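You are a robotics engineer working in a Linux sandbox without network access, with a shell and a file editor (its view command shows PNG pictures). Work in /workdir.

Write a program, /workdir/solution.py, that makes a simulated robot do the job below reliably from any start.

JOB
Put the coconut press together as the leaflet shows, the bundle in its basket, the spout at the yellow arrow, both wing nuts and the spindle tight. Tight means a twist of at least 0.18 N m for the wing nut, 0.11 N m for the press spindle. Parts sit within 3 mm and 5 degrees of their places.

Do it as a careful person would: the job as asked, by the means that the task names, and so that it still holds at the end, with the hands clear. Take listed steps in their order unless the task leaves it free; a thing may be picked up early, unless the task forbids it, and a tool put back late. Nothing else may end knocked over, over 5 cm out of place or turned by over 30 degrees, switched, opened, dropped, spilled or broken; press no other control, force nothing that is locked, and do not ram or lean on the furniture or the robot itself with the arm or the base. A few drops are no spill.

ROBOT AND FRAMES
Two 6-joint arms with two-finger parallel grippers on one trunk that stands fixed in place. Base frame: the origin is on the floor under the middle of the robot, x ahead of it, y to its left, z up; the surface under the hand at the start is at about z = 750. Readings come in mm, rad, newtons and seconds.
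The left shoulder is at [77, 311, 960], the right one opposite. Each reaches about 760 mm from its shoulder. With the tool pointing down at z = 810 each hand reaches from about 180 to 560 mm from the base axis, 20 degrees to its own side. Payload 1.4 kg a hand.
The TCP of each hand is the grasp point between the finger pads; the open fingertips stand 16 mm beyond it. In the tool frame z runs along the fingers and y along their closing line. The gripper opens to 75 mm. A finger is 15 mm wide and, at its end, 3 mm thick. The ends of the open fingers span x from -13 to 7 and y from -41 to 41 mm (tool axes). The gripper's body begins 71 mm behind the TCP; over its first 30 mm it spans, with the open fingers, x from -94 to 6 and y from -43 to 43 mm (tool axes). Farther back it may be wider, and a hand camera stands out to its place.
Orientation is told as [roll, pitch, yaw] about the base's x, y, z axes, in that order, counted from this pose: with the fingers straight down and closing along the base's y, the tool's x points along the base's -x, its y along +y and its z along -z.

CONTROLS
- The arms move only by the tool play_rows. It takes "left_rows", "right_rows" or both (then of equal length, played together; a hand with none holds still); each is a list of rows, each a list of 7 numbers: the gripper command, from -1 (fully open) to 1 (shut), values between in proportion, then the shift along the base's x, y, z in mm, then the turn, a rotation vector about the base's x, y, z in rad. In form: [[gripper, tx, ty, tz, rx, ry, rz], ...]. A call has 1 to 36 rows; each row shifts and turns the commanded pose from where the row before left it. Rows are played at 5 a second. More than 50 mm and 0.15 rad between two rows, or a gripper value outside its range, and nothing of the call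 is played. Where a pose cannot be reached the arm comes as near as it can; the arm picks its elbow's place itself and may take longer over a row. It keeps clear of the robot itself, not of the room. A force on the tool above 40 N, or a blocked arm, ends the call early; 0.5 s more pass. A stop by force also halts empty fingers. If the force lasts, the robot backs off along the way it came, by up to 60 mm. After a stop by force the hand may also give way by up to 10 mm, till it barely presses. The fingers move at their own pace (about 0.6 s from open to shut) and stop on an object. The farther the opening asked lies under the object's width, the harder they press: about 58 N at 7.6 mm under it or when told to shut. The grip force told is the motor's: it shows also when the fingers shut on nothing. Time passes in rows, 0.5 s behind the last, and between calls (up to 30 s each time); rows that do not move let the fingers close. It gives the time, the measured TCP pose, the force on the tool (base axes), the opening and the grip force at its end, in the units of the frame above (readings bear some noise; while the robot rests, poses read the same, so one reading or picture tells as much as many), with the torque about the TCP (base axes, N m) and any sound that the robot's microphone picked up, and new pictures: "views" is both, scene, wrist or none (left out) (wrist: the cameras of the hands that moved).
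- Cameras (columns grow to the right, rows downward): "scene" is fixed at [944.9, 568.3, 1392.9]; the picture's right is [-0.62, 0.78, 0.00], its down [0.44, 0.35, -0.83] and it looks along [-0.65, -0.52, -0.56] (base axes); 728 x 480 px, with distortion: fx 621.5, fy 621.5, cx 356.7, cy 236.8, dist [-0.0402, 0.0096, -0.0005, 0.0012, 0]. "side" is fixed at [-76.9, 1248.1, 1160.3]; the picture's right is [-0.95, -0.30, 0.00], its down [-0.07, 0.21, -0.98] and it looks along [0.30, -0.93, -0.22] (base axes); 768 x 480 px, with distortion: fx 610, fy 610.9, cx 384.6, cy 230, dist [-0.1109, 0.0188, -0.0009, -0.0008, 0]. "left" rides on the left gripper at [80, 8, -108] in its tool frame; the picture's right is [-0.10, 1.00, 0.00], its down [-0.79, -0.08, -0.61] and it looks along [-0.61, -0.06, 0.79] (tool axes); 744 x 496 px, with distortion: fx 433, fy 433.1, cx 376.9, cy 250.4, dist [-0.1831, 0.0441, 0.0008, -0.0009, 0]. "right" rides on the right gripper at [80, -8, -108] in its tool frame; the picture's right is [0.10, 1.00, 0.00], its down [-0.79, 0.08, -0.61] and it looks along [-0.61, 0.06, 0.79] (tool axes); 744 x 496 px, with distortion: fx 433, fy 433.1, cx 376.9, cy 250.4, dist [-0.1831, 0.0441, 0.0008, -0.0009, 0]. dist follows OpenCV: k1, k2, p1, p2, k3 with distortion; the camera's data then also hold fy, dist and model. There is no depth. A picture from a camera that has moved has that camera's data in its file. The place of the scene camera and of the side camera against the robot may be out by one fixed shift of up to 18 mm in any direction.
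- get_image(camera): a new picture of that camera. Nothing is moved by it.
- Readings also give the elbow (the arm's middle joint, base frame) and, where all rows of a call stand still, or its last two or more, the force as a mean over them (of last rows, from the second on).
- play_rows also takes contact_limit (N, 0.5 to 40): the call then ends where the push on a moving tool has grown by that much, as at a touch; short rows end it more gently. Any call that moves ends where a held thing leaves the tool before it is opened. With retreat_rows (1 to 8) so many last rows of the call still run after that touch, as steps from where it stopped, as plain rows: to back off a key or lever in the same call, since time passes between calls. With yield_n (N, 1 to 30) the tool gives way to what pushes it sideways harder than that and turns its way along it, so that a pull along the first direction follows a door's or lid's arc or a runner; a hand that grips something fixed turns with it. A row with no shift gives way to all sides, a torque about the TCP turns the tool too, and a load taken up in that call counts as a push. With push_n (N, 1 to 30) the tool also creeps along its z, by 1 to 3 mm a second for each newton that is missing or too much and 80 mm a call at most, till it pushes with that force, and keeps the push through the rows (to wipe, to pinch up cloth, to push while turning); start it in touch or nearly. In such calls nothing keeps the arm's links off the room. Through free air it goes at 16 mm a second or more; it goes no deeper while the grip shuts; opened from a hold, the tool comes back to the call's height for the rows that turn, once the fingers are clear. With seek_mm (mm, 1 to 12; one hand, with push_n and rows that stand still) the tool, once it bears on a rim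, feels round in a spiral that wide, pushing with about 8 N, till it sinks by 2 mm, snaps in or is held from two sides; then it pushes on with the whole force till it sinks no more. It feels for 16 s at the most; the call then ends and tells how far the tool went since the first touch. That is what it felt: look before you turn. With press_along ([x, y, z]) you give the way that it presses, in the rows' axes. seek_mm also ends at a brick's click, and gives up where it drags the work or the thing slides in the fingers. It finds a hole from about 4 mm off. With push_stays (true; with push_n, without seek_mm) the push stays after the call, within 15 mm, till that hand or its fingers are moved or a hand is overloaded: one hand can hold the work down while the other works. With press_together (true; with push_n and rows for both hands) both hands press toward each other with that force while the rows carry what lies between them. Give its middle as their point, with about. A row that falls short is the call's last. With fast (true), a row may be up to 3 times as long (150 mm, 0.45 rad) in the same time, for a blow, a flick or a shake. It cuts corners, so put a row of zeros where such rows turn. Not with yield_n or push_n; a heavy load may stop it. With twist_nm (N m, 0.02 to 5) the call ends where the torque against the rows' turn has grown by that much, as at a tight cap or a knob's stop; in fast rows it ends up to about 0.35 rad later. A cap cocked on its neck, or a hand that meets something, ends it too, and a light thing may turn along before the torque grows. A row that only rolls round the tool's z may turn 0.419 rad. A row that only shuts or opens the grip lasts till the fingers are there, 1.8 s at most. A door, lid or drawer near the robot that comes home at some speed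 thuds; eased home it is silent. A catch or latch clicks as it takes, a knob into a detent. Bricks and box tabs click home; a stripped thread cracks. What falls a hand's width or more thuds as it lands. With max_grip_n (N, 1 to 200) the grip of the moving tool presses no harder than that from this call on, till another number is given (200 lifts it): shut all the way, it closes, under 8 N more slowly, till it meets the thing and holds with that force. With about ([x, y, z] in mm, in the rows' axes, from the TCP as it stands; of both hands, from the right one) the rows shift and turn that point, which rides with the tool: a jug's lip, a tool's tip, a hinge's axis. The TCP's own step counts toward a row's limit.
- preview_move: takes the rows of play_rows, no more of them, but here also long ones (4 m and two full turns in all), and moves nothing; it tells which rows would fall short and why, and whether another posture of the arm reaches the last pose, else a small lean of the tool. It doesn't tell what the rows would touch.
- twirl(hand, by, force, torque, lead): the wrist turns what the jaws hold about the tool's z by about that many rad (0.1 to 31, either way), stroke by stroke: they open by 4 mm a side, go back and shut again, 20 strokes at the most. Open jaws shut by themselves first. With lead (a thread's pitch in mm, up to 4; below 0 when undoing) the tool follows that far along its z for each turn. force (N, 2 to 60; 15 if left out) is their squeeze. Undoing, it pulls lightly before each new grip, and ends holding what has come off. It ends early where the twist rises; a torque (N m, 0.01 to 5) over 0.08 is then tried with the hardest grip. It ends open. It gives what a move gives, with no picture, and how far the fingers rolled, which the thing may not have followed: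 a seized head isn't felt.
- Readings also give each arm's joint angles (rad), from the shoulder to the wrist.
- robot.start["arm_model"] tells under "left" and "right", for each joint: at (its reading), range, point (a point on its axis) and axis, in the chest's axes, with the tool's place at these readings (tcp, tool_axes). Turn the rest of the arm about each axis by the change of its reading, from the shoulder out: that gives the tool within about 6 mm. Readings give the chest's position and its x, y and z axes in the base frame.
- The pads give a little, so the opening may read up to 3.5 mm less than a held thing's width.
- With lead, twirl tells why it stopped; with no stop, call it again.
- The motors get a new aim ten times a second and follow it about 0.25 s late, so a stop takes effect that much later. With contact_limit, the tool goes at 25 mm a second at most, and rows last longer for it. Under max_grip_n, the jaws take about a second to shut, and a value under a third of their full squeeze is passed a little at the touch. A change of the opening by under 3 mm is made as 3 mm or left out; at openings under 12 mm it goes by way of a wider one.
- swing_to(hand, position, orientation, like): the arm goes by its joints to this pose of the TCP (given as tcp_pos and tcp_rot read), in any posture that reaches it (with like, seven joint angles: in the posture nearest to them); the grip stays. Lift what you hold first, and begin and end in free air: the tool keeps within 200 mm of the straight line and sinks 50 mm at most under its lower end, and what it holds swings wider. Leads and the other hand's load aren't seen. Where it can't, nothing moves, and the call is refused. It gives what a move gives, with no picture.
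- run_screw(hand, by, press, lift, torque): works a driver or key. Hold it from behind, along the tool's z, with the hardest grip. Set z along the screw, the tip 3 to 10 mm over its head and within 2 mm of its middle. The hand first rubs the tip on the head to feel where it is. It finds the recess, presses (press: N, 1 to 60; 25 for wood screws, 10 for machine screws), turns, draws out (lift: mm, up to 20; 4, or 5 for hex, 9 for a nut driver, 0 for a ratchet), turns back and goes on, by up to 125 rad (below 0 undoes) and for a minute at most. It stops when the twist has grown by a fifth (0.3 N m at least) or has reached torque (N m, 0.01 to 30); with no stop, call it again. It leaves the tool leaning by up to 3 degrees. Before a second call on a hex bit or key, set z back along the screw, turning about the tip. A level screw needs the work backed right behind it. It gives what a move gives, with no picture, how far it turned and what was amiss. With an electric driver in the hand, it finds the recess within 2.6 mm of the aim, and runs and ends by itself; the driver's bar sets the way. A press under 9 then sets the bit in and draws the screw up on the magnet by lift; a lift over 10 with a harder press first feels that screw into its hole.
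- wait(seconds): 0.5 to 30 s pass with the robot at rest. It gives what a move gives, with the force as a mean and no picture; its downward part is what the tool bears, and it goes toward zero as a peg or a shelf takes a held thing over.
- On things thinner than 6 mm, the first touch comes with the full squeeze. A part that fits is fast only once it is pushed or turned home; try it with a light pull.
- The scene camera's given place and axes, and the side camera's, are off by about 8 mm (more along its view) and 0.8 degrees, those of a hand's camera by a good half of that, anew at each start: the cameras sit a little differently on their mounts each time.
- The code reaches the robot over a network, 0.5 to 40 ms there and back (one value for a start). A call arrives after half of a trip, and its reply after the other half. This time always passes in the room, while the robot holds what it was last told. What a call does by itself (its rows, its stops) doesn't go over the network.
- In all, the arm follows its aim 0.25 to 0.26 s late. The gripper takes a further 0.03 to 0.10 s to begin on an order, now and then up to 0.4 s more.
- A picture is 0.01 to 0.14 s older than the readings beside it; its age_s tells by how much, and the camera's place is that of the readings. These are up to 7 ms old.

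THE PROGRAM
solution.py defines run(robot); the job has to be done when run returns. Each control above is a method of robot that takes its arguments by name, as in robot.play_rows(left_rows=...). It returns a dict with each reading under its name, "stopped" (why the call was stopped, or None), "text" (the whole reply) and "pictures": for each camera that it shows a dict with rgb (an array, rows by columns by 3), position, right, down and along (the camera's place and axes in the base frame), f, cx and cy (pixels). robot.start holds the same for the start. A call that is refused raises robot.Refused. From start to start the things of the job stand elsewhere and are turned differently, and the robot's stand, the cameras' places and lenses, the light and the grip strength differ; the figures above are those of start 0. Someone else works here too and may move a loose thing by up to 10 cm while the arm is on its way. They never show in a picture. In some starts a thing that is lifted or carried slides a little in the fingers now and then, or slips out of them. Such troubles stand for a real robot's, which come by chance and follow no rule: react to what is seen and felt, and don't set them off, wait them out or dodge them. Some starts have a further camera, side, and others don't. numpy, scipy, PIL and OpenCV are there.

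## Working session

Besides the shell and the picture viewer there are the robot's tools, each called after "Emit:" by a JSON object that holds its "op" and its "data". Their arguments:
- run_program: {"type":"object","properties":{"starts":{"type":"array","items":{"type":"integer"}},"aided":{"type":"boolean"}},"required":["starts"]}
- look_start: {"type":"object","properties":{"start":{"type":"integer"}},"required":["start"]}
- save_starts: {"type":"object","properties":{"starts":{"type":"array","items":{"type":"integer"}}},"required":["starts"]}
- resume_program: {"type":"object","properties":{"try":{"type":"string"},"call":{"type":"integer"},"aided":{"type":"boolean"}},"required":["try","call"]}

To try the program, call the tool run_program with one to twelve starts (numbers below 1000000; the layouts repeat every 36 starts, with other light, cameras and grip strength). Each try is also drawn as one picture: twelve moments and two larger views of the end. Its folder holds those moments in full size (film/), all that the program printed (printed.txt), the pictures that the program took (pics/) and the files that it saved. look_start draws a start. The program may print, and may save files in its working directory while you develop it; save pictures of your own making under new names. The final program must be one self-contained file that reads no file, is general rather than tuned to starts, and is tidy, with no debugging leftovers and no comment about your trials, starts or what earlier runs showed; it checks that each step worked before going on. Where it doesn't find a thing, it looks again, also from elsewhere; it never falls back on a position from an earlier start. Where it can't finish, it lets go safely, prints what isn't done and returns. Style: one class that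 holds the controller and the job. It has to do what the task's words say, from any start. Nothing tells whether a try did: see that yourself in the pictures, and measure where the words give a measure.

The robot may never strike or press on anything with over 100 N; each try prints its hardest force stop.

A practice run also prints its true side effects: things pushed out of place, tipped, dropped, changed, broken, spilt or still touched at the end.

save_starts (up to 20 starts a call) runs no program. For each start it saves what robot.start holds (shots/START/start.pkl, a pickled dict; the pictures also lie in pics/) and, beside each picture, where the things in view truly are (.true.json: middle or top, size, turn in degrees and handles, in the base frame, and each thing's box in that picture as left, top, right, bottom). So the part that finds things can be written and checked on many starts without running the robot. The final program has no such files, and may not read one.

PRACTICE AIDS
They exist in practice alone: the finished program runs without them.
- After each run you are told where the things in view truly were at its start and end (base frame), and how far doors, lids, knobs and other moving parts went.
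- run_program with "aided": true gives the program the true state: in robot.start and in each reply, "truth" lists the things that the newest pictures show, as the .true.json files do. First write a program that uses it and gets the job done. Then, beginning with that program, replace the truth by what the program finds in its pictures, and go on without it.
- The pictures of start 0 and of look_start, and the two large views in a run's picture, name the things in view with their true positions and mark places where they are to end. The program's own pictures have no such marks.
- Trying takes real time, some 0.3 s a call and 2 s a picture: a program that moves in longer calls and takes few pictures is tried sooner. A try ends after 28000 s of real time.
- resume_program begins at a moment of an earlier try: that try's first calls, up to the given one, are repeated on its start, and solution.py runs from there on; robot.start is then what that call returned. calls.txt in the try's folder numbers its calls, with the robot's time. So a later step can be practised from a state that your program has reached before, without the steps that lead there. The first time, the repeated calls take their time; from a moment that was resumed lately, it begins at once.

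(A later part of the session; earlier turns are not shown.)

View /workdir/tmp/a.png

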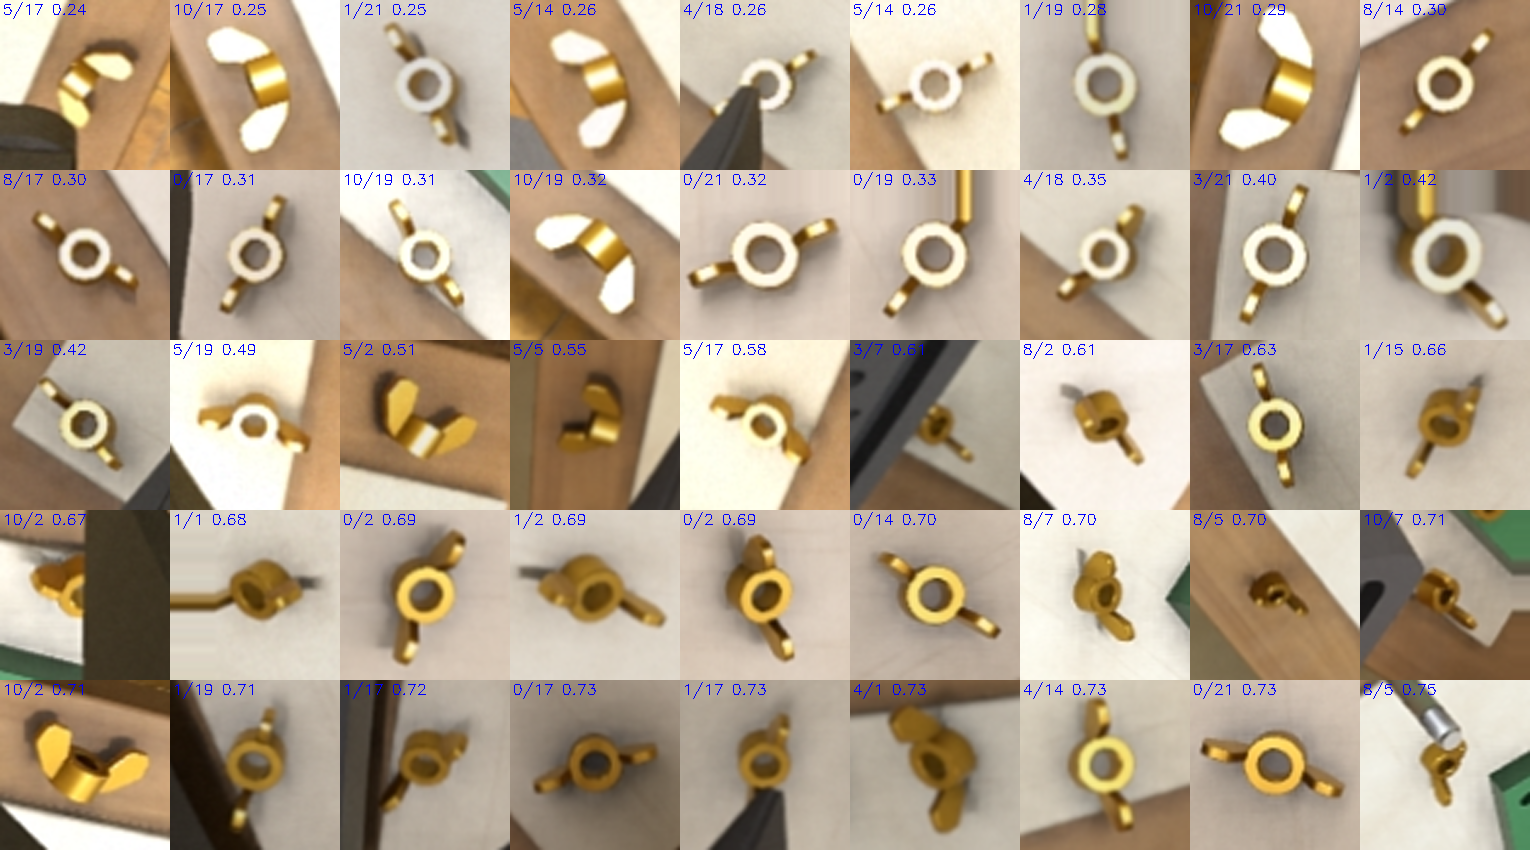

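```bash
cd /workdir && ls src tools && wc -l src/*.py && cat src/a_*.py src/b_*.py
```

```text
src:
a_geom.py
b_edges.py
c_hand.py
d_parts.py
e_search.py
f_belief.py
g_move.py
h_look.py
i_grasp.py
j_fit.py
k_screw.py
l_job.py

tools:
G.pkl
V.pkl
V5.pkl
aid.py
ba.pkl
ba.py
basefit.py
build.py
crops.py
dev.py
e1.py
e10.py
e2.py
e3.py
e4.py
e5.py
e6.py
e7.py
e8.py
e9.py
ed.py
env.py
fing.py
kin.py
kinfit.py
lg
lib0.py
models.py
mont.py
mount.pkl
replay.py
sv.py
t.py
t2.py
truth.py
  288 src/a_geom.py
  191 src/b_edges.py
  124 src/c_hand.py
  141 src/d_parts.py
   91 src/e_search.py
  151 src/f_belief.py
  129 src/g_move.py
  207 src/h_look.py
  153 src/i_grasp.py
   85 src/j_fit.py
   91 src/k_screw.py
   62 src/l_job.py
 1713 total
from contextlib import suppress
from itertools import accumulate, product
from types import SimpleNamespace as Record

import cv2
import numpy as np
from scipy.linalg import block_diag
from scipy.spatial import ConvexHull
from scipy.spatial.transform import Rotation

norm = np.linalg.norm
X, Y, Z = np.eye(3)


# ---------------------------------------------------------------- poses (4 x 4, mm and rad)

def unit(v):
    return v / np.maximum(norm(v, axis=-1, keepdims=True), 1e-9)


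def turn(vector):
    return Rotation.from_rotvec(np.reshape(vector, (-1, 3))).as_matrix().reshape(np.shape(vector) + (3,))


def turn_of(matrix):
    return Rotation.from_matrix(matrix).as_rotvec()


def pose(at=(0, 0, 0), axes=np.eye(3)):
    at, axes = np.asarray(at, float), np.asarray(axes, float)
    T = np.zeros(np.broadcast_shapes(at.shape[:-1], axes.shape[:-2]) + (4, 4))
    T[..., :3, :3], T[..., :3, 3], T[..., 3, 3] = axes, at, 1
    return T


def spun(vector):
    return pose(axes=turn(vector))


def inverse(T):
    return np.linalg.inv(T)


def carry(T, points):
    """Points taken along by a pose, or by each of many poses."""
    return np.asarray(points, float) @ np.swapaxes(T[..., :3, :3], -1, -2) + (T[..., None, :3, 3] if T.ndim > 2
                                                                              else T[:3, 3])


def nudged(T, step):
    """T shifted by step[:3] and turned about its own origin by step[3:], both in the outer axes."""
    return pose(T[:3, 3] + step[..., :3], turn(step[..., 3:]) @ T[:3, :3])


def step_between(A, B):
    return np.r_[B[:3, 3] - A[:3, 3], turn_of(B[:3, :3] @ A[:3, :3].T)]


def turn_onto(a, b):
    """The shortest turn that takes direction a to direction b."""
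    return unit(np.cross(a, b)) * np.arctan2(norm(np.cross(a, b)), a @ b)


def wrapped(angle):
    return (angle + np.pi) % (2 * np.pi) - np.pi


def yaw_of(T):
    return np.arctan2(T[1, 0], T[0, 0])


def lean_of(T):
    return np.arccos(np.clip(T[2, 2], -1, 1))


def lever(arm):
    """Turns the step of a pose into the step of a point that rides on it at the end of this arm."""
    return np.block([[np.eye(3), np.cross(arm, np.eye(3))], [np.zeros((3, 3)), np.eye(3)]])


def raised(T, height):
    return pose(np.multiply.outer(height, Z)) @ T


def about_z(angles):
    return spun(np.multiply.outer(angles, Z))


def circle(count):
    return np.arange(count) * 2 * np.pi / count


def between(knots, where):
    """Rows on the straight lines from knot to knot; where counts in knots."""
    return np.stack([np.interp(where, np.arange(len(knots)), column) for column in np.transpose(knots)], -1)


# ---------------------------------------------------------------- solids

def drum(radius, low, high, paint, bore=0., top=None, at=np.eye(4)):
    """A cylinder or cone along z, x^2 + y^2 <= a + b z + c z^2; with a bore it has a wall of even thickness."""
    slope = 0. if top is None else (top - radius) / (high - low)
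    start, wall = radius - slope * low, radius - bore if bore else 0.
    return Record(kind='drum', paint=paint, at=at, back=inverse(at), low=low, high=high, wall=wall, slope=slope,
                  start=start, quadrics=[(r * r, 2 * r * slope, slope ** 2) for r in (start, start - wall)])


def ball(radius, middle, paint):
    return Record(kind='ball', paint=paint, at=pose(middle), back=inverse(pose(middle)), low=-radius, high=radius,
                  wall=0., quadrics=[(radius ** 2, 0., -1.)])


def hull(corners, paint, rounding=0.):
    corners = np.array(corners, float)
    mesh = ConvexHull(corners)
    planes = mesh.equations
    creases = [corners[np.delete(mesh.simplices[i], k)] for i, around in enumerate(mesh.neighbors)
               for k, j in enumerate(around) if i < j and planes[i, :3] @ planes[j, :3] < .94]
    return Record(kind='hull', paint=paint, corners=corners, creases=np.array(creases), rounding=rounding,
                  planes=planes[np.unique(planes.round(3) + 0., axis=0, return_index=True)[1]])


def block(xs, ys, zs, paint, rounding=0.):
    return hull([(x, y, z) for x in xs for y in ys for z in zs], paint, rounding)


def telltale(solid):
    """Marks a solid that has to be seen to know a thing and its heading."""
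    solid.telltale = True
    return solid


def distance(solid, points):
    """Signed distance from the points to a solid; beside a hull's edges it errs on the short side."""
    if solid.kind == 'hull':
        return (points @ solid.planes[:, :3].T + solid.planes[:, 3]).max(-1)
    p = carry(solid.back, points)
    if solid.kind == 'ball':
        return norm(p, axis=-1) - solid.high
    r, z = np.hypot(p[..., 0], p[..., 1]), p[..., 2]
    across = r - solid.start - solid.slope * np.clip(z, solid.low, solid.high)
    if solid.wall:
        across = np.maximum(across, -across - solid.wall)
    along = np.maximum(solid.low - z, z - solid.high)
    return np.minimum(np.maximum(across, along), 0) + np.hypot(np.maximum(across, 0), np.maximum(along, 0))


def first_hit(solid, eye, rays):
    """How far each unit ray from the eye goes before it meets the solid (inf if it does not)."""
    with np.errstate(divide='ignore', invalid='ignore'):
        if solid.kind == 'hull':
            rate = rays @ solid.planes[:, :3].T
            t = -(solid.planes[:, :3] @ eye + solid.planes[:, 3]) / rate
            enter, leave = np.where(rate < 0, t, -np.inf).max(1), np.where(rate >= 0, t, np.inf).min(1)
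            return np.where((enter < leave) & (enter > 0), enter, np.inf)
        e, d = carry(solid.back, eye), rays @ solid.back[:3, :3].T
        t0, t1 = (solid.low - e[2]) / d[:, 2], (solid.high - e[2]) / d[:, 2]
        enter, leave = np.maximum(np.minimum(t0, t1), 0), np.maximum(t0, t1)
        terms = [(d[:, 0] ** 2 + d[:, 1] ** 2 - c * d[:, 2] ** 2, d[:, :2] @ e[:2] - (b / 2 + c * e[2]) * d[:, 2],
                  e[:2] @ e[:2] - a - b * e[2] - c * e[2] ** 2) for a, b, c in solid.quadrics]
        A, B, C = terms[0]
        t = np.where((A * enter + 2 * B) * enter + C <= 0, enter, (-B - np.sqrt(B * B - A * C)) / A)
        good = t >= enter
        if solid.wall:
            A, B, C = terms[1]
            t = np.where((A * t + 2 * B) * t + C < 0, (np.sqrt(B * B - A * C) - B) / A, t)
            good &= t >= enter
        return np.where(good & (t <= leave), t, np.inf)


def along_lines(lines, spacing):
    """Points and tangents along straight lines given by their two ends."""
    span = lines[:, 1] - lines[:, 0]
    counts = np.maximum(np.round(norm(span, axis=1) / spacing), 1).astype(int)
    which = np.repeat(np.arange(len(lines)), counts)
    share = (np.arange(len(which)) - (np.cumsum(counts) - counts)[which] + .5) / counts[which]
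    return lines[which, 0] + share[:, None] * span[which], unit(span)[which]


def along_circle(radius, z, spacing):
    angles = circle(max(int(2 * np.pi * radius / spacing), 8))
    c, s = np.cos(angles), np.sin(angles)
    return np.stack([radius * c, radius * s, z + 0 * c], 1), np.stack([-s, c, 0 * c], 1)


def contour(solid, eye, spacing):
    """Points and tangents of a solid's creases and of its outline as seen from the eye."""
    if solid.kind == 'hull':
        return along_lines(solid.creases, spacing)
    e = carry(solid.back, eye)
    if solid.kind == 'ball':
        ahead = solid.high ** 2 / norm(e)
        frame = solid.at @ spun(turn_onto(Z, unit(e)))
        pieces = [along_circle(np.sqrt(max(solid.high ** 2 - ahead ** 2, 0)), ahead, spacing)]
    else:
        frame = solid.at
        ends = [(solid.start + solid.slope * z, z) for z in (solid.low, solid.high)]
        pieces = [along_circle(r, z, spacing) for outer, z in ends for r in {outer, outer - solid.wall} if r > 1]
        cosine = (solid.start + solid.slope * e[2]) / max(np.hypot(e[0], e[1]), 1e-6)
        if abs(cosine) < 1:
            sides = np.arctan2(e[1], e[0]) + np.arccos(cosine) * np.array([1, -1])
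            pieces.append(along_lines(np.array([[(r * np.cos(a), r * np.sin(a), z) for r, z in ends]
                                                for a in sides]), spacing))
    points, tangents = (np.concatenate(part) for part in zip(*pieces))
    return carry(frame, points), tangents @ frame[:3, :3].T


def thinned(points, spacing):
    return points[np.unique(np.round(points / spacing), axis=0, return_index=True)[1]]


def shape(solids, **more):
    """Solids that make one rigid thing, with points on its skin and a box and a ball that bound it."""
    eyes = carry(about_z(circle(6)), [[900., 100., 300.]])[:, 0]
    points = np.vstack([contour(solid, eye, 4)[0] for solid in solids for eye in eyes])
    middle = (points.min(0) + points.max(0)) / 2
    return Record(solids=solids, middle=middle, half=np.ptp(points, axis=0) / 2, skin=thinned(points, 9),
                  radius=norm(points - middle, axis=1).max() + 3, **more)


def cast(bodies, eye, rays):
    """Range and paint of what each ray meets first among the bodies, which are pairs of a pose and a shape."""
    ranges, paints = np.full(len(rays), np.inf), np.full(len(rays), '', 'U8')
    for T, body in bodies:
        toward = carry(T, body.middle) - eye
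        rows = np.flatnonzero(toward @ toward - (rays @ toward) ** 2 < body.radius ** 2)
        if len(rows):
            local_eye, local_rays = carry(inverse(T), eye), rays[rows] @ T[:3, :3]
            for solid in body.solids:
                t = first_hit(solid, local_eye, local_rays)
                nearer = t < ranges[rows]
                ranges[rows[nearer]], paints[rows[nearer]] = t[nearer], solid.paint
    return ranges, paints


def clearance(bodies, points, radii=0., most=30.):
    """For each set of balls (the last axis but one of points), the room between them and the bodies."""
    room = np.broadcast_to(most + radii, points.shape[:-1]).flatten()
    flat = points.reshape(-1, 3)
    low, high = flat.min(0, initial=np.inf), flat.max(0, initial=-np.inf)
    for T, body in bodies:
        middle = carry(T, body.middle)
        if norm(middle - np.clip(middle, low, high)) < body.radius + most + np.max(radii):
            local = carry(inverse(T), flat)
            x, y, z = (np.abs(local - body.middle) - body.half).T
            rows = np.flatnonzero((x < room) & (y < room) & (z < room))
            if len(rows):
                room[rows] = np.min([room[rows]] + [distance(solid, local[rows]) for solid in body.solids], 0)
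    return (room.reshape(points.shape[:-1]) - radii).min(-1)


# ---------------------------------------------------------------- cameras

def to_pixels(lens, points):
    """Pixels of points given in the camera's frame; what is behind it lands far outside the picture."""
    fx, fy, cx, cy, k1, k2, p1, p2, k3 = lens
    depth = np.maximum(points[..., 2], 1e-3)
    x, y = np.clip(points[..., 0] / depth, -3, 3), np.clip(points[..., 1] / depth, -3, 3)
    rr = np.minimum(x * x + y * y, 2.2)
    gain = 1 + rr * (k1 + rr * (k2 + rr * k3))
    return np.stack([fx * (x * gain + 2 * p1 * x * y + p2 * (rr + 2 * x * x)) + cx,
                     fy * (y * gain + 2 * p2 * x * y + p1 * (rr + 2 * y * y)) + cy], -1)


def to_rays(lens, pixels):
    pixels = np.asarray(pixels, float)
    rays = np.concatenate([(pixels - lens[2:4]) / lens[:2], np.ones(pixels.shape[:-1] + (1,))], -1)
    for _ in range(12):
        rays[..., :2] += (pixels - to_pixels(lens, rays)) / lens[:2]
    return unit(rays)


def lens_of(picture):
    return np.r_[picture['f'], picture.get('fy', picture['f']), picture['cx'], picture['cy'],
                 picture.get('dist', np.zeros(5))]


def told_pose(picture):
    axes = np.array([picture['right'], picture['down'], picture['along']]).T
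    return pose(picture['position'], turn(turn_of(axes)))


def sample(image, pixels):
    flat = np.asarray(pixels, np.float32).reshape(-1, 2)
    padded = np.resize(flat, (-(-len(flat) // 512), 512, 2))
    values = cv2.remap(image, padded, None, cv2.INTER_LINEAR, borderMode=cv2.BORDER_REPLICATE)
    return values.reshape((-1,) + image.shape[2:])[:len(flat)].reshape(np.shape(pixels)[:-1] + image.shape[2:])


# ---------------------------------------------------------------- matching edges in pictures

def ramp(value, low, high):
    return np.clip((value - low) / (high - low), 0, 1)


def paint_share(paint, rgb):
    """How much (0 to 1) the colours look like a paint."""
    r, g, b = np.moveaxis(np.log(rgb + 8), -1, 0)
    if paint == 'green':
        return ramp(g - r, .03, .22)
    if paint == 'brass':
        return ramp(g - b - 1.3 * np.abs(r - g), .15, .42)
    if paint == 'red':
        return ramp(r - g - 1.2 * np.abs(g - b), .12, .45)
    if paint == 'black':
        return ramp(-np.maximum(r, g), -5., -4.55) * ramp(-np.abs(r - g), -.36, -.22)
    if paint == 'pale':
        return ramp(-np.abs(r - g), -.24, -.14) * ramp(g, 4.2, 4.7)
    return np.ones(r.shape)


def prepare(picture, arm):
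    """A picture of a hand's camera with its lens and its colour gradients."""
    rgb = cv2.GaussianBlur(np.asarray(picture['rgb'], np.float32), (0, 0), .7)
    return Record(picture=picture, arm=arm, rgb=rgb, lens=lens_of(picture), size=np.array(rgb.shape[1::-1]),
                  dx=cv2.Sobel(rgb, -1, 1, 0, scale=1 / 8), dy=cv2.Sobel(rgb, -1, 0, 1, scale=1 / 8))


def in_picture(view, pixels, margin=3):
    return ((pixels > margin) & (pixels < view.size - 1 - margin)).all(-1)


def project_edges(view, camera, T, points, tangents):
    """Pixels and normals of edge points, and how far they move along these per step of their pose T."""
    world = carry(T, points)
    local = carry(inverse(camera), world)
    pixels = to_pixels(view.lens, local)
    rates = (to_pixels(view.lens, local[:, None] + .05 * camera[:3, :3]) - pixels[:, None]) / .05
    heading = np.einsum('ni,nij->nj', tangents @ T[:3, :3].T, rates)
    normals = unit(heading[:, ::-1] * [1, -1])
    pull = np.einsum('nij,nj->ni', rates, normals)
    return Record(world=world, tangents=tangents, pixels=pixels, normals=normals, length=norm(heading, axis=1),
                  rates=np.hstack([pull, np.cross(world - T[:3, 3], pull)]))


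def subset(record, chosen):
    return Record(**{name: value[chosen] for name, value in vars(record).items()})


def edge_candidates(view, edges, reach):
    """For each edge point, the offsets along its normal at which the picture has a fitting edge, and their worth."""
    steps = np.arange(-reach - 2, reach + 3)
    spots = edges.pixels[:, None] + steps[:, None] * edges.normals[:, None]
    aside = 1.5 * edges.normals[:, None, ::-1] * [1, -1]
    dx, dy = ((sample(d, spots) + sample(d, spots + aside) + sample(d, spots - aside)) / 3 for d in (view.dx, view.dy))
    nx, ny = edges.normals.T[:, :, None, None]
    rgb = sample(view.rgb, spots)
    rise = dx * nx + dy * ny
    size, skew = (norm(d - .55 * d.mean(-1, keepdims=True), axis=-1) for d in (rise, dx * ny - dy * nx))
    clean = np.maximum(size - skew, 0)
    worth = clean ** 2 / (clean ** 2 + (1.2 + rgb.mean(-1) / 70) ** 2)
    for paint in set(edges.paint) - {'steel'}:
        rows = edges.paint == paint
        if paint in ('shade', 'black'):
            worth[rows] *= np.where(rise[rows].sum(-1) > 0, 1, .1)
        if paint != 'shade':
            share = paint_share(paint, rgb[rows])
            inside = np.maximum(np.roll(share, 2, 1), np.roll(share, 3, 1))
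            outside = np.minimum(np.roll(share, -2, 1), np.roll(share, -3, 1))
            worth[rows] *= (.15 + .85 * inside) * (1 - (.3 if paint == 'black' else .7) * outside)
    left, middle, right = size[:, 1:-3], size[:, 2:-2], size[:, 3:-1]
    worth = worth[:, 2:-2] * ((middle > left) & (middle >= right))
    worth *= np.minimum(1, 1.6 * middle / (cv2.dilate(size, np.ones((1, 9)))[:, 2:-2] + 1e-6))
    offsets = steps[2:-2] + np.clip((right - left) / np.maximum(4 * middle - 2 * left - 2 * right, 1e-6), -.5, .5)
    best = np.argsort(-worth, axis=1)[:, :3 + reach // 6]
    return np.take_along_axis(offsets, best, 1), np.take_along_axis(worth, best, 1)


DICE = np.random.default_rng(0).normal(size=(1200, 7)) * (np.arange(1200) > 0)[:, None]


def match_edges(view, edges, spread, mean=np.zeros(6), reach=None):
    """The step of a pose (a priori mean, with covariance spread) that lays its edges on those of the picture.

    A seventh unknown lets outlines look a little fatter or thinner than they are."""
    values, vectors = np.linalg.eigh(spread)
    root = vectors * np.sqrt(np.maximum(values, 1e-12))
    rates = np.hstack([edges.rates @ root, .2 * edges.outline[:, None]])
    shift = edges.rates @ mean
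    blur = np.percentile(norm(rates, axis=1), 80)
    start = np.r_[np.linalg.solve(root, -mean), 0]
    wide = reach is None
    offsets, worth = edge_candidates(view, edges, int(np.clip(3 * blur + 3, 4, 60)) if wide else reach)
    offsets = offsets - shift[:, None]
    weight = edges.weight * min(1, 60 / edges.weight.sum())

    def nearest(guesses, width):
        miss = offsets - (guesses @ rates.T)[..., None]
        vote = worth * np.exp(-.5 * np.minimum((miss / width) ** 2, 50))
        pick = vote.argmax(-1)[..., None]
        return np.take_along_axis(miss, pick, -1)[..., 0], np.take_along_axis(vote, pick, -1)[..., 0]

    def refine(guesses, first_width):
        for width in np.r_[first_width, np.geomspace(first_width, .8, 8)]:
            miss, vote = nearest(guesses, width)
            pull = vote * weight * edges.trust / (.55 * width) ** 2
            normal = np.swapaxes(pull[..., None] * rates, 1, 2) @ rates + np.eye(7)
            guesses = guesses + np.linalg.solve(normal, ((pull * miss) @ rates - guesses)[..., None])[..., 0]
        best = np.argmax(nearest(guesses, 1.2)[1] @ weight - .12 * (guesses ** 2).sum(1))
        return guesses[best], normal[best]

    guess, scatter = start, 1.2 * np.eye(7)
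    for _ in range(2 if wide and blur > .8 else 0):
        width = max(1.5, .2 * np.percentile(norm(rates @ scatter, axis=1), 80))
        throws = guess + DICE @ scatter.T
        grid = np.arange(-64, 65)
        table = (worth[..., None] * np.exp(-.5 * np.minimum(((offsets[..., None] - grid) / width) ** 2, 50))).max(1)
        cells = np.clip(np.round(throws @ rates.T), -64, 64).astype(int) + 64
        merit = table[np.arange(len(table)), cells] @ weight - .12 * (throws ** 2).sum(1)
        guess, normal = refine(np.vstack([guess, throws[np.argsort(-merit)[:14]]]), width)
        scatter = np.linalg.cholesky(np.linalg.inv(.5 * np.eye(7) + normal / 200))
    guess = refine(guess[None], 1.5)[0]
    miss, vote = (a[0] for a in nearest(guess[None], 1.))
    step = mean + root @ guess[:6]
    full = np.hstack([edges.rates, rates[:, 6:]])
    pull = vote * weight * edges.trust / .45 ** 2
    normal = full.T @ (pull[:, None] * full)
    vector = full.T @ (pull * (miss + full @ np.r_[step, guess[6]]))
    fat = normal[:6, 6] / (normal[6, 6] + 1)
    return Record(step=step, match=vote @ weight / weight.sum(), votes=vote, misses=miss,
                  surprise=norm(guess), information=normal[:6, :6] - np.outer(fat, normal[6, :6]),
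                  vector=vector[:6] - fat * vector[6])


def visible_edges(view, camera, T, body, others=(), most=400):
    """The edge points of a body that the camera should see; the normals of outline points point outward."""
    eye = camera[:3, 3]
    scale = norm(carry(T, body.middle) - eye) / view.lens[0]
    pieces = [contour(solid, carry(inverse(T), eye), max(3.5 * scale, 1.2)) for solid in body.solids]
    points, tangents = (np.concatenate(part) for part in zip(*pieces))
    edges = project_edges(view, camera, T, points, tangents)
    counts = [len(piece[0]) for piece in pieces]
    for name in ('paint', 'rounding', 'telltale'):
        setattr(edges, name, np.repeat([getattr(solid, name, False) for solid in body.solids], counts))
    share = np.cumsum(np.minimum(edges.length * scale, 1))
    edges = subset(edges, in_picture(view, edges.pixels) & (np.diff(np.floor(share), prepend=-1) > 0))
    away = norm(edges.world - eye, axis=1)
    aside = edges.rates[:, :3] / np.maximum(norm(edges.rates[:, :3], axis=1, keepdims=True) ** 2, 1e-9)
    rays = unit(np.vstack([edges.world + k * aside for k in (0, 1, -1)]) - eye)
    ranges, paints = (a.reshape(3, -1) for a in cast([(T, body), *others], eye, rays))
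    behind = ranges - away
    edges.outline = (behind[1:].max(0) > 4 + 6 * scale) * 1.
    side = np.where(behind[1] >= behind[2], 1., -1.)
    own = paints == edges.paint
    side = np.where((edges.outline == 0) & (own[1] != own[2]), np.where(own[2], 1., -1.), side)
    shaded = np.zeros(paints.shape, bool)
    if 'green' in edges.paint:
        above = carry(inverse(T), eye + np.minimum(ranges, 1e4).reshape(-1, 1) * rays + .1 * Z)
        clear = np.min([distance(solid, above) for solid in body.solids if solid.paint == 'green'], 0)
        shaded = (paints == 'green') & (clear.reshape(3, -1) < .05)
        side = np.where((edges.outline == 0) & own[1] & own[2] & (shaded[1] != shaded[2]), np.where(shaded[2], 1., -1.), side)
    edges.normals, edges.rates = edges.normals * side[:, None], edges.rates * side[:, None]
    inset = edges.outline * edges.rounding * (np.abs(unit(aside) @ T[:3, :3]).sum(1) - 1)
    edges.pixels = edges.pixels - (inset * norm(edges.rates[:, :3], axis=1))[:, None] * edges.normals
    distinct = np.where(side > 0, paints[1], paints[2]) != edges.paint
    wall = np.where(side > 0, shaded[2], shaded[1]) & (edges.paint == 'green')
    edges.paint = np.where(wall, 'shade', np.where(distinct, edges.paint, 'steel'))
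    edges.trust = np.where(wall, .15, np.where(edges.outline > 0, 1., .4))
    edges.weight = np.where(distinct, 1., np.where(edges.outline > 0, .7, getattr(body, 'creases', .5)))
    seen = np.flatnonzero((behind[0] > -.6) & (behind[1:].min(0) > -4 - 6 * scale) & (edges.weight > 0))
    return subset(edges, seen[np.unique(np.linspace(0, len(seen) - 1, min(most, len(seen))).astype(int))])


def fit_shape(view, camera, T, body, spread, others=()):
    """The pose near T at which a body's edges lie on those of the picture; None if too little of it is in view."""
    found, reach, fit = T, None, None
    for _ in range(4):
        edges = visible_edges(view, camera, found, body, others)
        if len(edges.weight) < 25:
            return None
        fit = match_edges(view, edges, spread, step_between(found, T), reach)
        fit.vector = fit.vector + fit.information @ step_between(T, found)
        fit.T, fit.edges = nudged(found, fit.step), edges
        fit.telltale = fit.votes[edges.telltale].sum() / (edges.telltale.sum() + 3)
        moved = np.abs(edges.rates @ fit.step).max()
        if moved < 1.5:
            break
        found, reach = fit.T, None if moved > 8 else 4
    return fit
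```

```bash
cd /workdir && cat src/c_*.py src/d_*.py
```

```text
# ---------------------------------------------------------------- the hand

FINGER_FRONT = [(6.6, 24.94, -61.4), (6.6, 24.85, -54.4), (6.6, 8.52, -15.4), (6.6, 6.76, -9.4), (6.6, 5.07, .6),
                (6.6, 3.67, 8.6), (6.6, 2.3, 15.1)]
FINGER_BACK = [(-2.6, 0, 15.6), (-7.8, -.15, 10.6), (-17.1, 0, .6), (-44.3, 1.8, -29.4), (-52.2, 2.4, -37.4)]
FINGER_END = [(6.1, 2.2, 15.1), (6.1, .6, 15.1)]
FINGER_CUTS = [(16, -3, 2.8), (-15, -31.5, 8.6), (-38, -53, 18.4), (-54, -94, 25.3), (-71, -94, 25.3)]  # z, back, thick


def finger(side):
    cuts = [[(x, side * y, z) for x in (7, back) for y in (0, thick)] for z, back, thick in FINGER_CUTS]
    return shape([hull(a + b, 'black') for a, b in zip(cuts, cuts[1:])])


FINGERS = {side: finger(side) for side in (1, -1)}
PALM = shape([block((-94, 7), (-44, 44), (-90, -62), 'black'), block((-92, -60), (-17, 17), (-114, -90), 'black'),
              drum(30, -200, -90, 'black', at=pose([-44, 0, 0]))])


def hand_bodies(tool, opening):
    return [(tool, PALM)] + [(tool @ pose([0, side * opening / 2, 0]), FINGERS[side]) for side in (1, -1)]


def finger_edges(view, mount, opening):
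    """The outlines of a hand's fingers in its own camera, with their rates for a step of the camera's mount."""
    lines = np.array([pair for chain in (FINGER_FRONT, FINGER_BACK, FINGER_END) for pair in zip(chain, chain[1:])])
    points, tangents = along_lines(lines + [0, opening / 2, 0], 1.5)
    points, tangents = np.vstack([points, points * [1, -1, 1]]), np.vstack([-tangents, tangents * [1, -1, 1]])
    edges = project_edges(view, mount, pose(mount[:3, 3]), points - mount[:3, 3], tangents)
    edges.rates = -edges.rates
    edges.paint = np.full(len(points), 'black')
    edges.outline = edges.weight = edges.trust = np.ones(len(points))
    return subset(edges, in_picture(view, edges.pixels) & (edges.pixels[:, 1] < .85 * view.size[1]))


def hand_balls(opening):
    """Middles (tool frame) and radii of balls that cover the hand with its camera and wrist, with a margin."""
    cuts = between(FINGER_CUTS, [0, .2, .45, .7, 1, 1.4, 1.8, 2.3, 2.7])
    balls = [(x, side * (opening / 2 + y), z, (16 - z) / 16) for z, back, thick in cuts for side in (1, -1)
             for x in np.linspace(7, back, 2 + int(-back / 13)) for y in (0, thick)]
    balls += [(x, y, -73, 21) for x in (-4, -30, -56, -82) for y in np.linspace(-1, 1, 5) * max(32, opening / 2 + 12)]
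    balls += [(-44, 0, z, 37) for z in (-105, -135, -166, -195)] + [(x, 0, -118, 16) for x in (5, 25, 45, 65)]
    balls = np.array(balls + [(89, 0, -120, 32)], float)
    return balls[:, :3], balls[:, 3]


# ---------------------------------------------------------------- the arm

DOWN = np.diag([-1., 1., -1.])
UPPER_ARM, FOREARM, WRIST_LINK, WRIST_TO_TCP = 264., np.array([245., 0, 60]), 74.05, np.array([-43.95, 0, -166.3])
STRAIGHT = np.arctan2(FOREARM[2], FOREARM[0])
LOWEST = np.array([-1.7, -1.2, STRAIGHT + .25, -1.5, .35, -2.03])
HIGHEST = np.array([1.7, 2., 3., 1.5, 2.8, 2.03])
FRICTION = np.array([3., 9., 8., 5., 6.5, 5.5]) / 1000  # rad by which each joint trails its aim
STIFFNESS = np.array([80., 80., 80., 40., 12., 10.])  # N m per rad
LINK_MASSES = [(1, 1.47, (0, 0, 132)), (2, .98, (122, 0, 30)), (3, .47, (50, 0, -44)), (4, .4, (0, 0, 0)),
               (5, .55, (-3, 0, -85))]
LINK_SHAPES = {1: shape([drum(40, -30, 300, 'black')]), 2: shape([block((0, 280), (-36, 36), (20, 95), 'black')]),
               3: shape([block((0, 95), (-32, 32), (-106, 30), 'black')])}
LINK_BALLS = {2: [(x, 0, 60) for x in (0, 60, 120, 180, 245)], 3: [(62, 0, -74), (55, 0, -15)]}
CAMERA = shape([ball(22, (89, 0, -120), 'black'), block((-20, 80), (-10, 10), (-126, -110), 'black')])
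HAND_SPACE = shape([block((-115, 125), (-75, 75), (-230, -40), 'black')])
TRUNK = shape([block((-60, 162), (-432, 432), (790, 862), 'black'), drum(45, 860, 1700, 'black', at=pose([-25, 0, 0]))]
              + [drum(52, 860, 1000, 'black', at=pose([60, y, 0])) for y in (300, -300)])


def shoulder(side):
    return np.array([60., 300 * side, 960])


def joint_axes(side):
    return np.array([-side * Z, Y, Y, Y, side * X, side * Z])


def link_poses(side, q):
    """The frames behind the six joints and that of the tool, for one posture or many."""
    q = np.asarray(q) - np.array([0, 0, 1, 1, 1, 0]) * np.pi / 2
    places = [shoulder(side), 20 * X, UPPER_ARM * Z, FOREARM, -WRIST_LINK * Z, 0 * Z]
    frames = [np.eye(4)]
    for joint, (place, axis) in enumerate(zip(places, joint_axes(side))):
        frames.append(frames[-1] @ pose(place, turn(q[..., joint, None] * axis)))
    return frames[1:] + [frames[-1] @ pose(WRIST_TO_TCP, DOWN)]


def tool_pose(side, q):
    return link_poses(side, q)[-1]


def posture(side, T):
    """The joint angles for tool poses; beyond reach, the elbow is given as overstretched."""
    axes = T[..., :3, :3] @ DOWN
    wrist = T[..., :3, 3] - axes @ WRIST_TO_TCP - shoulder(side)
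    bearing = np.arctan2(wrist[..., 1], wrist[..., 0])
    c, s = np.cos(bearing)[..., None], np.sin(bearing)[..., None]
    ahead, across = c * axes[..., 0, :] + s * axes[..., 1, :], c * axes[..., 1, :] - s * axes[..., 0, :]
    pitch = np.arctan2(ahead[..., 2], axes[..., 2, 2])
    x = np.hypot(wrist[..., 0], wrist[..., 1]) - 20 + WRIST_LINK * np.sin(pitch)
    z = wrist[..., 2] + WRIST_LINK * np.cos(pitch)
    fore = norm(FOREARM)
    elbow = np.arccos(np.clip((x * x + z * z - UPPER_ARM ** 2 - fore ** 2) / (2 * UPPER_ARM * fore), -1, 1))
    lean = np.arctan2(x, z) - np.arctan2(fore * np.sin(elbow), UPPER_ARM + fore * np.cos(elbow))
    return np.stack([-side * bearing, lean, elbow + STRAIGHT, pitch - lean - elbow - STRAIGHT + np.pi,
                     np.pi / 2 - side * np.arcsin(np.clip(across[..., 2], -1, 1)),
                     side * np.arctan2(across[..., 0], across[..., 1])], -1)


def leeway(q):
    """How far (rad) a posture is from the nearest joint limit."""
    return np.minimum(q - LOWEST, HIGHEST - q).min(-1)


def arm_statics(side, q):
    """The step of the tool per turn of each joint (a row each), and the torque (N m) of the arm's weight on it."""
    frames = np.stack(link_poses(side, q), -3)
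    joints, tcp = frames[..., :6, :3, 3], frames[..., 6:, :3, 3]
    axes = np.einsum('...jab,jb->...ja', frames[..., :6, :3, :3], joint_axes(side))
    torque = sum((np.arange(6) <= link) * np.cross(axes, frames[..., [link], :3, :] @ [*at, 1] - joints)[..., 2] * mass
                 for link, mass, at in LINK_MASSES)
    return np.concatenate([np.cross(axes, tcp - joints), axes], -1), torque * -9.81e-3


def told_tool(reply, hand):
    return pose(reply[hand + '_tcp_pos'], Rotation.from_euler('xyz', reply[hand + '_tcp_rot']).as_matrix() @ DOWN)


# ---------------------------------------------------------------- the things (origin: middle of the underside)

TABLE, BOARD = 750., 8.
ROD_X, ROD_TOP, BASE_TOP, TUBE_LENGTH, BEAM_HEIGHT, BUSH_TOP, BAR_HEIGHT = 85.2, 161., 14., 114., 18., 23.7, 70.
ALONG_X, ALONG_Y = spun(Y * np.pi / 2), spun(-X * np.pi / 2)
RODS = pose([[ROD_X, 0, 0], [-ROD_X, 0, 0]])
FLAT = np.array([1., 1, 0, 0, 0, 1])


def part(solids, ways=1, mass=0., holds=(), leans=((0, 0),), freedom=np.ones(6), rough=.15, creases=.5, match=.36,
         squeeze=60., level=TABLE + .75 * BOARD):
    """A shape that looks the same in so many ways about z (0: in all), and may rest at these leans about x and y.

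    Each hold is a point between the pads, the closing line, the width there and its worth."""
    body = shape(solids, ways=ways, mass=mass, freedom=freedom, rough=rough, creases=creases, match=match,
                 squeeze=squeeze, level=level, holds=holds, grips=None, sketches=None,
                 marked=any(hasattr(solid, 'telltale') for solid in solids))
    rests = spun(np.radians([(*lean, 0) for lean in leans]))
    body.rests = raised(rests, -carry(rests, body.skin)[..., 2].min(1) * np.any(leans, 1))
    return body


def grips_of(body):
    """The tool poses, in a part's frame, from which the fingers can take it."""
    if body.grips is None:
        found = []
        for point, closing, width, worth in body.holds:
            level = spun(turn_onto(Y, unit(np.array(closing, float)))) @ spun(np.outer(circle(30), Y))
            axes = np.vstack([level, level @ about_z(np.pi)])
            if body.ways == 0 or point[1] > 45:
                axes = (about_z(circle(24))[:, None] @ pose(point) @ axes).reshape(-1, 4, 4)
            else:
                axes = pose(point) @ axes
            opening = min(width + (14 if width < 10 else 20), 75)
            for pad, firmness in (((1.5, 0, 10.5), .8), ((-1.5, 0, 3), 1.)):
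                tools = axes @ pose(-np.array(pad))
                middles, radii = hand_balls(opening)
                free = clearance([(np.eye(4), body)], carry(tools, middles), radii) > 1.5
                found += [(T, width, opening, worth * firmness) for T in tools[free]]
        body.grips = Record(**dict(zip(('tool', 'width', 'opening', 'worth'), map(np.array, zip(*found)))))
    return body.grips


def distrust(body, grip):
    """Lowers the worth of a grip that has failed, and of those like it."""
    change = body.grips.tool - grip.tool
    body.grips.worth[(norm(change[:, :3, 3], axis=1) < 12) & (norm(change[:, :3, 2], axis=1) < .45)] *= .5


BASE = part([block((-105, 105), (-75, 75), (3.5, BASE_TOP), 'green', 1.5),
             telltale(hull([(x, y, z) for x, y in ((0, -73.5), (12.4, -62), (-12.4, -62)) for z in (13, 14.2)], 'brass'))]
            + [drum(5, 12, ROD_TOP - 1, 'steel', at=rod) for rod in RODS]
            + [drum(5, ROD_TOP - 1, ROD_TOP, 'steel', top=4, at=rod) for rod in RODS]
            + [drum(3.3, low, high, 'steel', top=top, at=pin) for pin in about_z(circle(4)) @ pose([46.1, 46.1, 0])
               for low, high, top in ((14, 20.2, None), (20.2, 22.7, .5))], freedom=FLAT, match=.33,
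            level=TABLE, holds=[((x, 0, 112), Y, 10, 1.) for x in (ROD_X, -ROD_X)])
PAN = part([drum(60.4, 1, 2, 'steel'), drum(60.4, 2, 24, 'steel', bore=59.2, top=63.9),
            drum(45, 2, 9, 'steel', top=43.1),
            telltale(drum(5.8, -89, -61, 'steel', bore=4.8, at=pose(9 * Z) @ ALONG_Y))],
           mass=.15, holds=[((0, 62, 15), Y, 2.5, 1.)])
BASKET = part([drum(49.8, 0, 75, 'steel', bore=46.5)], ways=0, mass=.15, holds=[((0, 48, 66), Y, 3.3, 1.)],
              leans=[(0, 0), (90, 0)])
BUNDLE = part([drum(21, 0, 6, 'pale', top=27.3), drum(27.3, 6, 44.5, 'pale'), drum(27.3, 44.5, 49, 'pale', top=22),
               telltale(drum(8.5, 50, 51, 'red', bore=5.8))], ways=0, mass=.08, holds=[((0, 0, 40), Y, 55, 1.)],
              leans=[(0, 0), (90, 0)], rough=1., creases=0., match=.27, squeeze=15.)
PLATE = part([drum(45, 1.5, 6, 'steel'), drum(15.7, 6, 11, 'steel', top=12), drum(12, 11, 50, 'steel'),
              drum(12, 50, 51, 'steel', top=11)], ways=0, mass=.2, holds=[((0, 0, 39), Y, 24, 1.)],
             leans=[(0, 0), (55, 0)])
TUBE = part([drum(9.8, 0, TUBE_LENGTH, 'black', bore=5.9)], ways=0, mass=.05, leans=[(0, 0), (90, 0)], match=.45,
            holds=[((0, 0, 102), Y, 19.6, 1.), ((0, 0, 84), Y, 19.6, 1.)])
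BEAM = part([block((-105, 105), (-16, 16), (0, BEAM_HEIGHT), 'green', 1.),
             telltale(drum(14.1, BEAM_HEIGHT, BUSH_TOP, 'brass', bore=9.8))]
            + [drum(5.75, -.1, BEAM_HEIGHT + .1, 'black', at=rod) for rod in RODS], ways=2, mass=.3,
            holds=[((x, 0, 10), Y, 32, 1 - abs(x) / 60) for x in (0, 25, -25)] + [((30, 0, 9), Z, 18, .3)],
            leans=[(0, 0), (90, 0)])
WING = ((9, 1), (16.5, 4.6), (25, 14.2), (23.6, 23), (14.4, 22.9), (9, 11.6))
NUT = part([drum(10.1, 0, 12.8, 'brass', bore=6)]
           + [telltale(hull([(side * x, y, z) for x, z in WING for y in (-1.8, 1.8)], 'brass')) for side in (1, -1)],
           ways=2, mass=.03, holds=[((0, 0, 9), Y, 20, 1.), ((0, 0, 16), X, 49.5, .6)], match=.45,
           leans=[(0, 0), (35, 0), (0, 35), (90, 0), (127, 0)])
SPINDLE = part([drum(7.8, 0, 58, 'steel'), drum(12, 58, 79.5, 'steel'),
                drum(4.9, -43, 43, 'steel', at=pose(BAR_HEIGHT * Z) @ ALONG_X)]
               + [telltale(ball(9.2, (x, 0, BAR_HEIGHT), 'red')) for x in (48, -48)],
               ways=2, mass=.2, leans=[(86, 0), (0, 0)],
               holds=[((0, 0, BAR_HEIGHT), Y, 24, 1.)] + [((x, 0, BAR_HEIGHT), Z, 9.8, .6) for x in (25, -25)]
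               + [((0, 0, z), X, 15.6, worth) for z, worth in ((41, .9), (33, .6), (23, .4), (12, .3))])
TRAY = part([block((-155, 155), (-135, 135), (1.5, BOARD), 'pale', 1.)], ways=2, freedom=FLAT, rough=1.5, creases=0.,
            level=TABLE)
SOCKET = part([drum(16, 0, 30, 'pale', bore=8.6)], ways=0, freedom=FLAT, rough=.4, level=TABLE + BOARD)
THINGS = {'base': BASE, 'first board': TRAY, 'second board': TRAY, 'pan': PAN, 'basket': BASKET, 'bundle': BUNDLE,
          'plate': PLATE, 'first tube': TUBE, 'second tube': TUBE, 'beam': BEAM, 'spindle': SPINDLE,
          'first nut': NUT, 'second nut': NUT, 'socket': SOCKET}

# Space to keep out of: all that may stand on the bench before it has been surveyed; the leaflet and what lies beyond
# the bench's ends, counted from between the boards; the peg on which a tube stands.
UNSURVEYED = shape([block((170, 1000), (-900, 900), (TABLE, TABLE + 220), 'pale')]
                   + [block((-300, 1000), (560 * side, 900 * side), (TABLE, 1600), 'pale') for side in (1, -1)])
SURROUNDINGS = shape([hull([(x, y, z) for x, z in ((214, 0), (420, 0), (350, 270)) for y in (-280, 280)], 'pale')]
                     + [block((-700, 700), ends, (0, 900), 'pale') for ends in ((-900, -635), (720, 900))])
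PEG = shape([drum(6, 0, 22, 'steel')])


def guides_of(body):
    """The points of a part that have to meet their places when it is fitted."""
    return RODS[:, :3, 3] if body is BEAM else np.zeros((1, 3))


def threaded(body, pitch, holds):
    """Adds a thread, and grips about the axis with the hand at several leans.

    Each hold is a height, the width there, the opening that clears it, its worth and the hand's bearings."""
    found = [(pose(height * Z, turn(np.radians(bearing) * Z) @ turn(-lean * Y) @ DOWN) @ pose([-1.5, 0, -10.5]), *more)
             for height, *more, bearings in holds for bearing in np.r_[bearings, np.add(bearings, 180)]
             for lean in (.2, .4, .6, .72, .82, .95)]
    body.pitch = pitch
    body.twists = Record(**dict(zip(('tool', 'width', 'opening', 'worth'), map(np.array, zip(*found)))))


threaded(NUT, 1.5, [(9.5, 20, 62, 1., [0]), (9.5, 20, 62, .8, [-15, 15]), (16, 49.5, 62, .9, [90]),
                    (16, 49.5, 62, .7, [83, 97])])
threaded(SPINDLE, 3., [(BAR_HEIGHT + 5, 24, 40, 1., np.arange(-45, 46, 15)), (BAR_HEIGHT + 11, 24, 40, .4, [70, 90, 110])])


def job_step(name, x, z, hovers, within, lean=.07, tight=0., torque=0.):
    """A part, where it comes to rest on the base, the heights over that at which it is lined up, and how closely.

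    A threaded part then runs down to the height tight, and is turned till the hand feels this torque (N m)."""
    ways = THINGS[name].ways if THINGS[name].ways and not torque else 12
    return Record(name=name, seats=pose([x, 0, z]) @ about_z(circle(ways)), hovers=hovers, within=within, lean=lean,
                  tight=tight, torque=torque)


STEPS = [job_step('pan', 0, 15, [12], .8), job_step('basket', 0, 18, [25], .8),
         job_step('bundle', 0, 24, [74, 7], 1., lean=.3), job_step('plate', 0, 76, [21], .7),
         job_step('first tube', ROD_X, 14.5, [150.5], .5), job_step('second tube', -ROD_X, 14.5, [150.5], .5),
         job_step('beam', 0, 128.5, [36.5], .6),
         job_step('first nut', ROD_X, 155.5, [9.5], .5, lean=.25, tight=147, torque=.42),
         job_step('second nut', -ROD_X, 155.5, [9.5], .5, lean=.25, tight=147, torque=.42),
         job_step('spindle', 0, 150, [7], .6, lean=.15, tight=131, torque=.36)]
```

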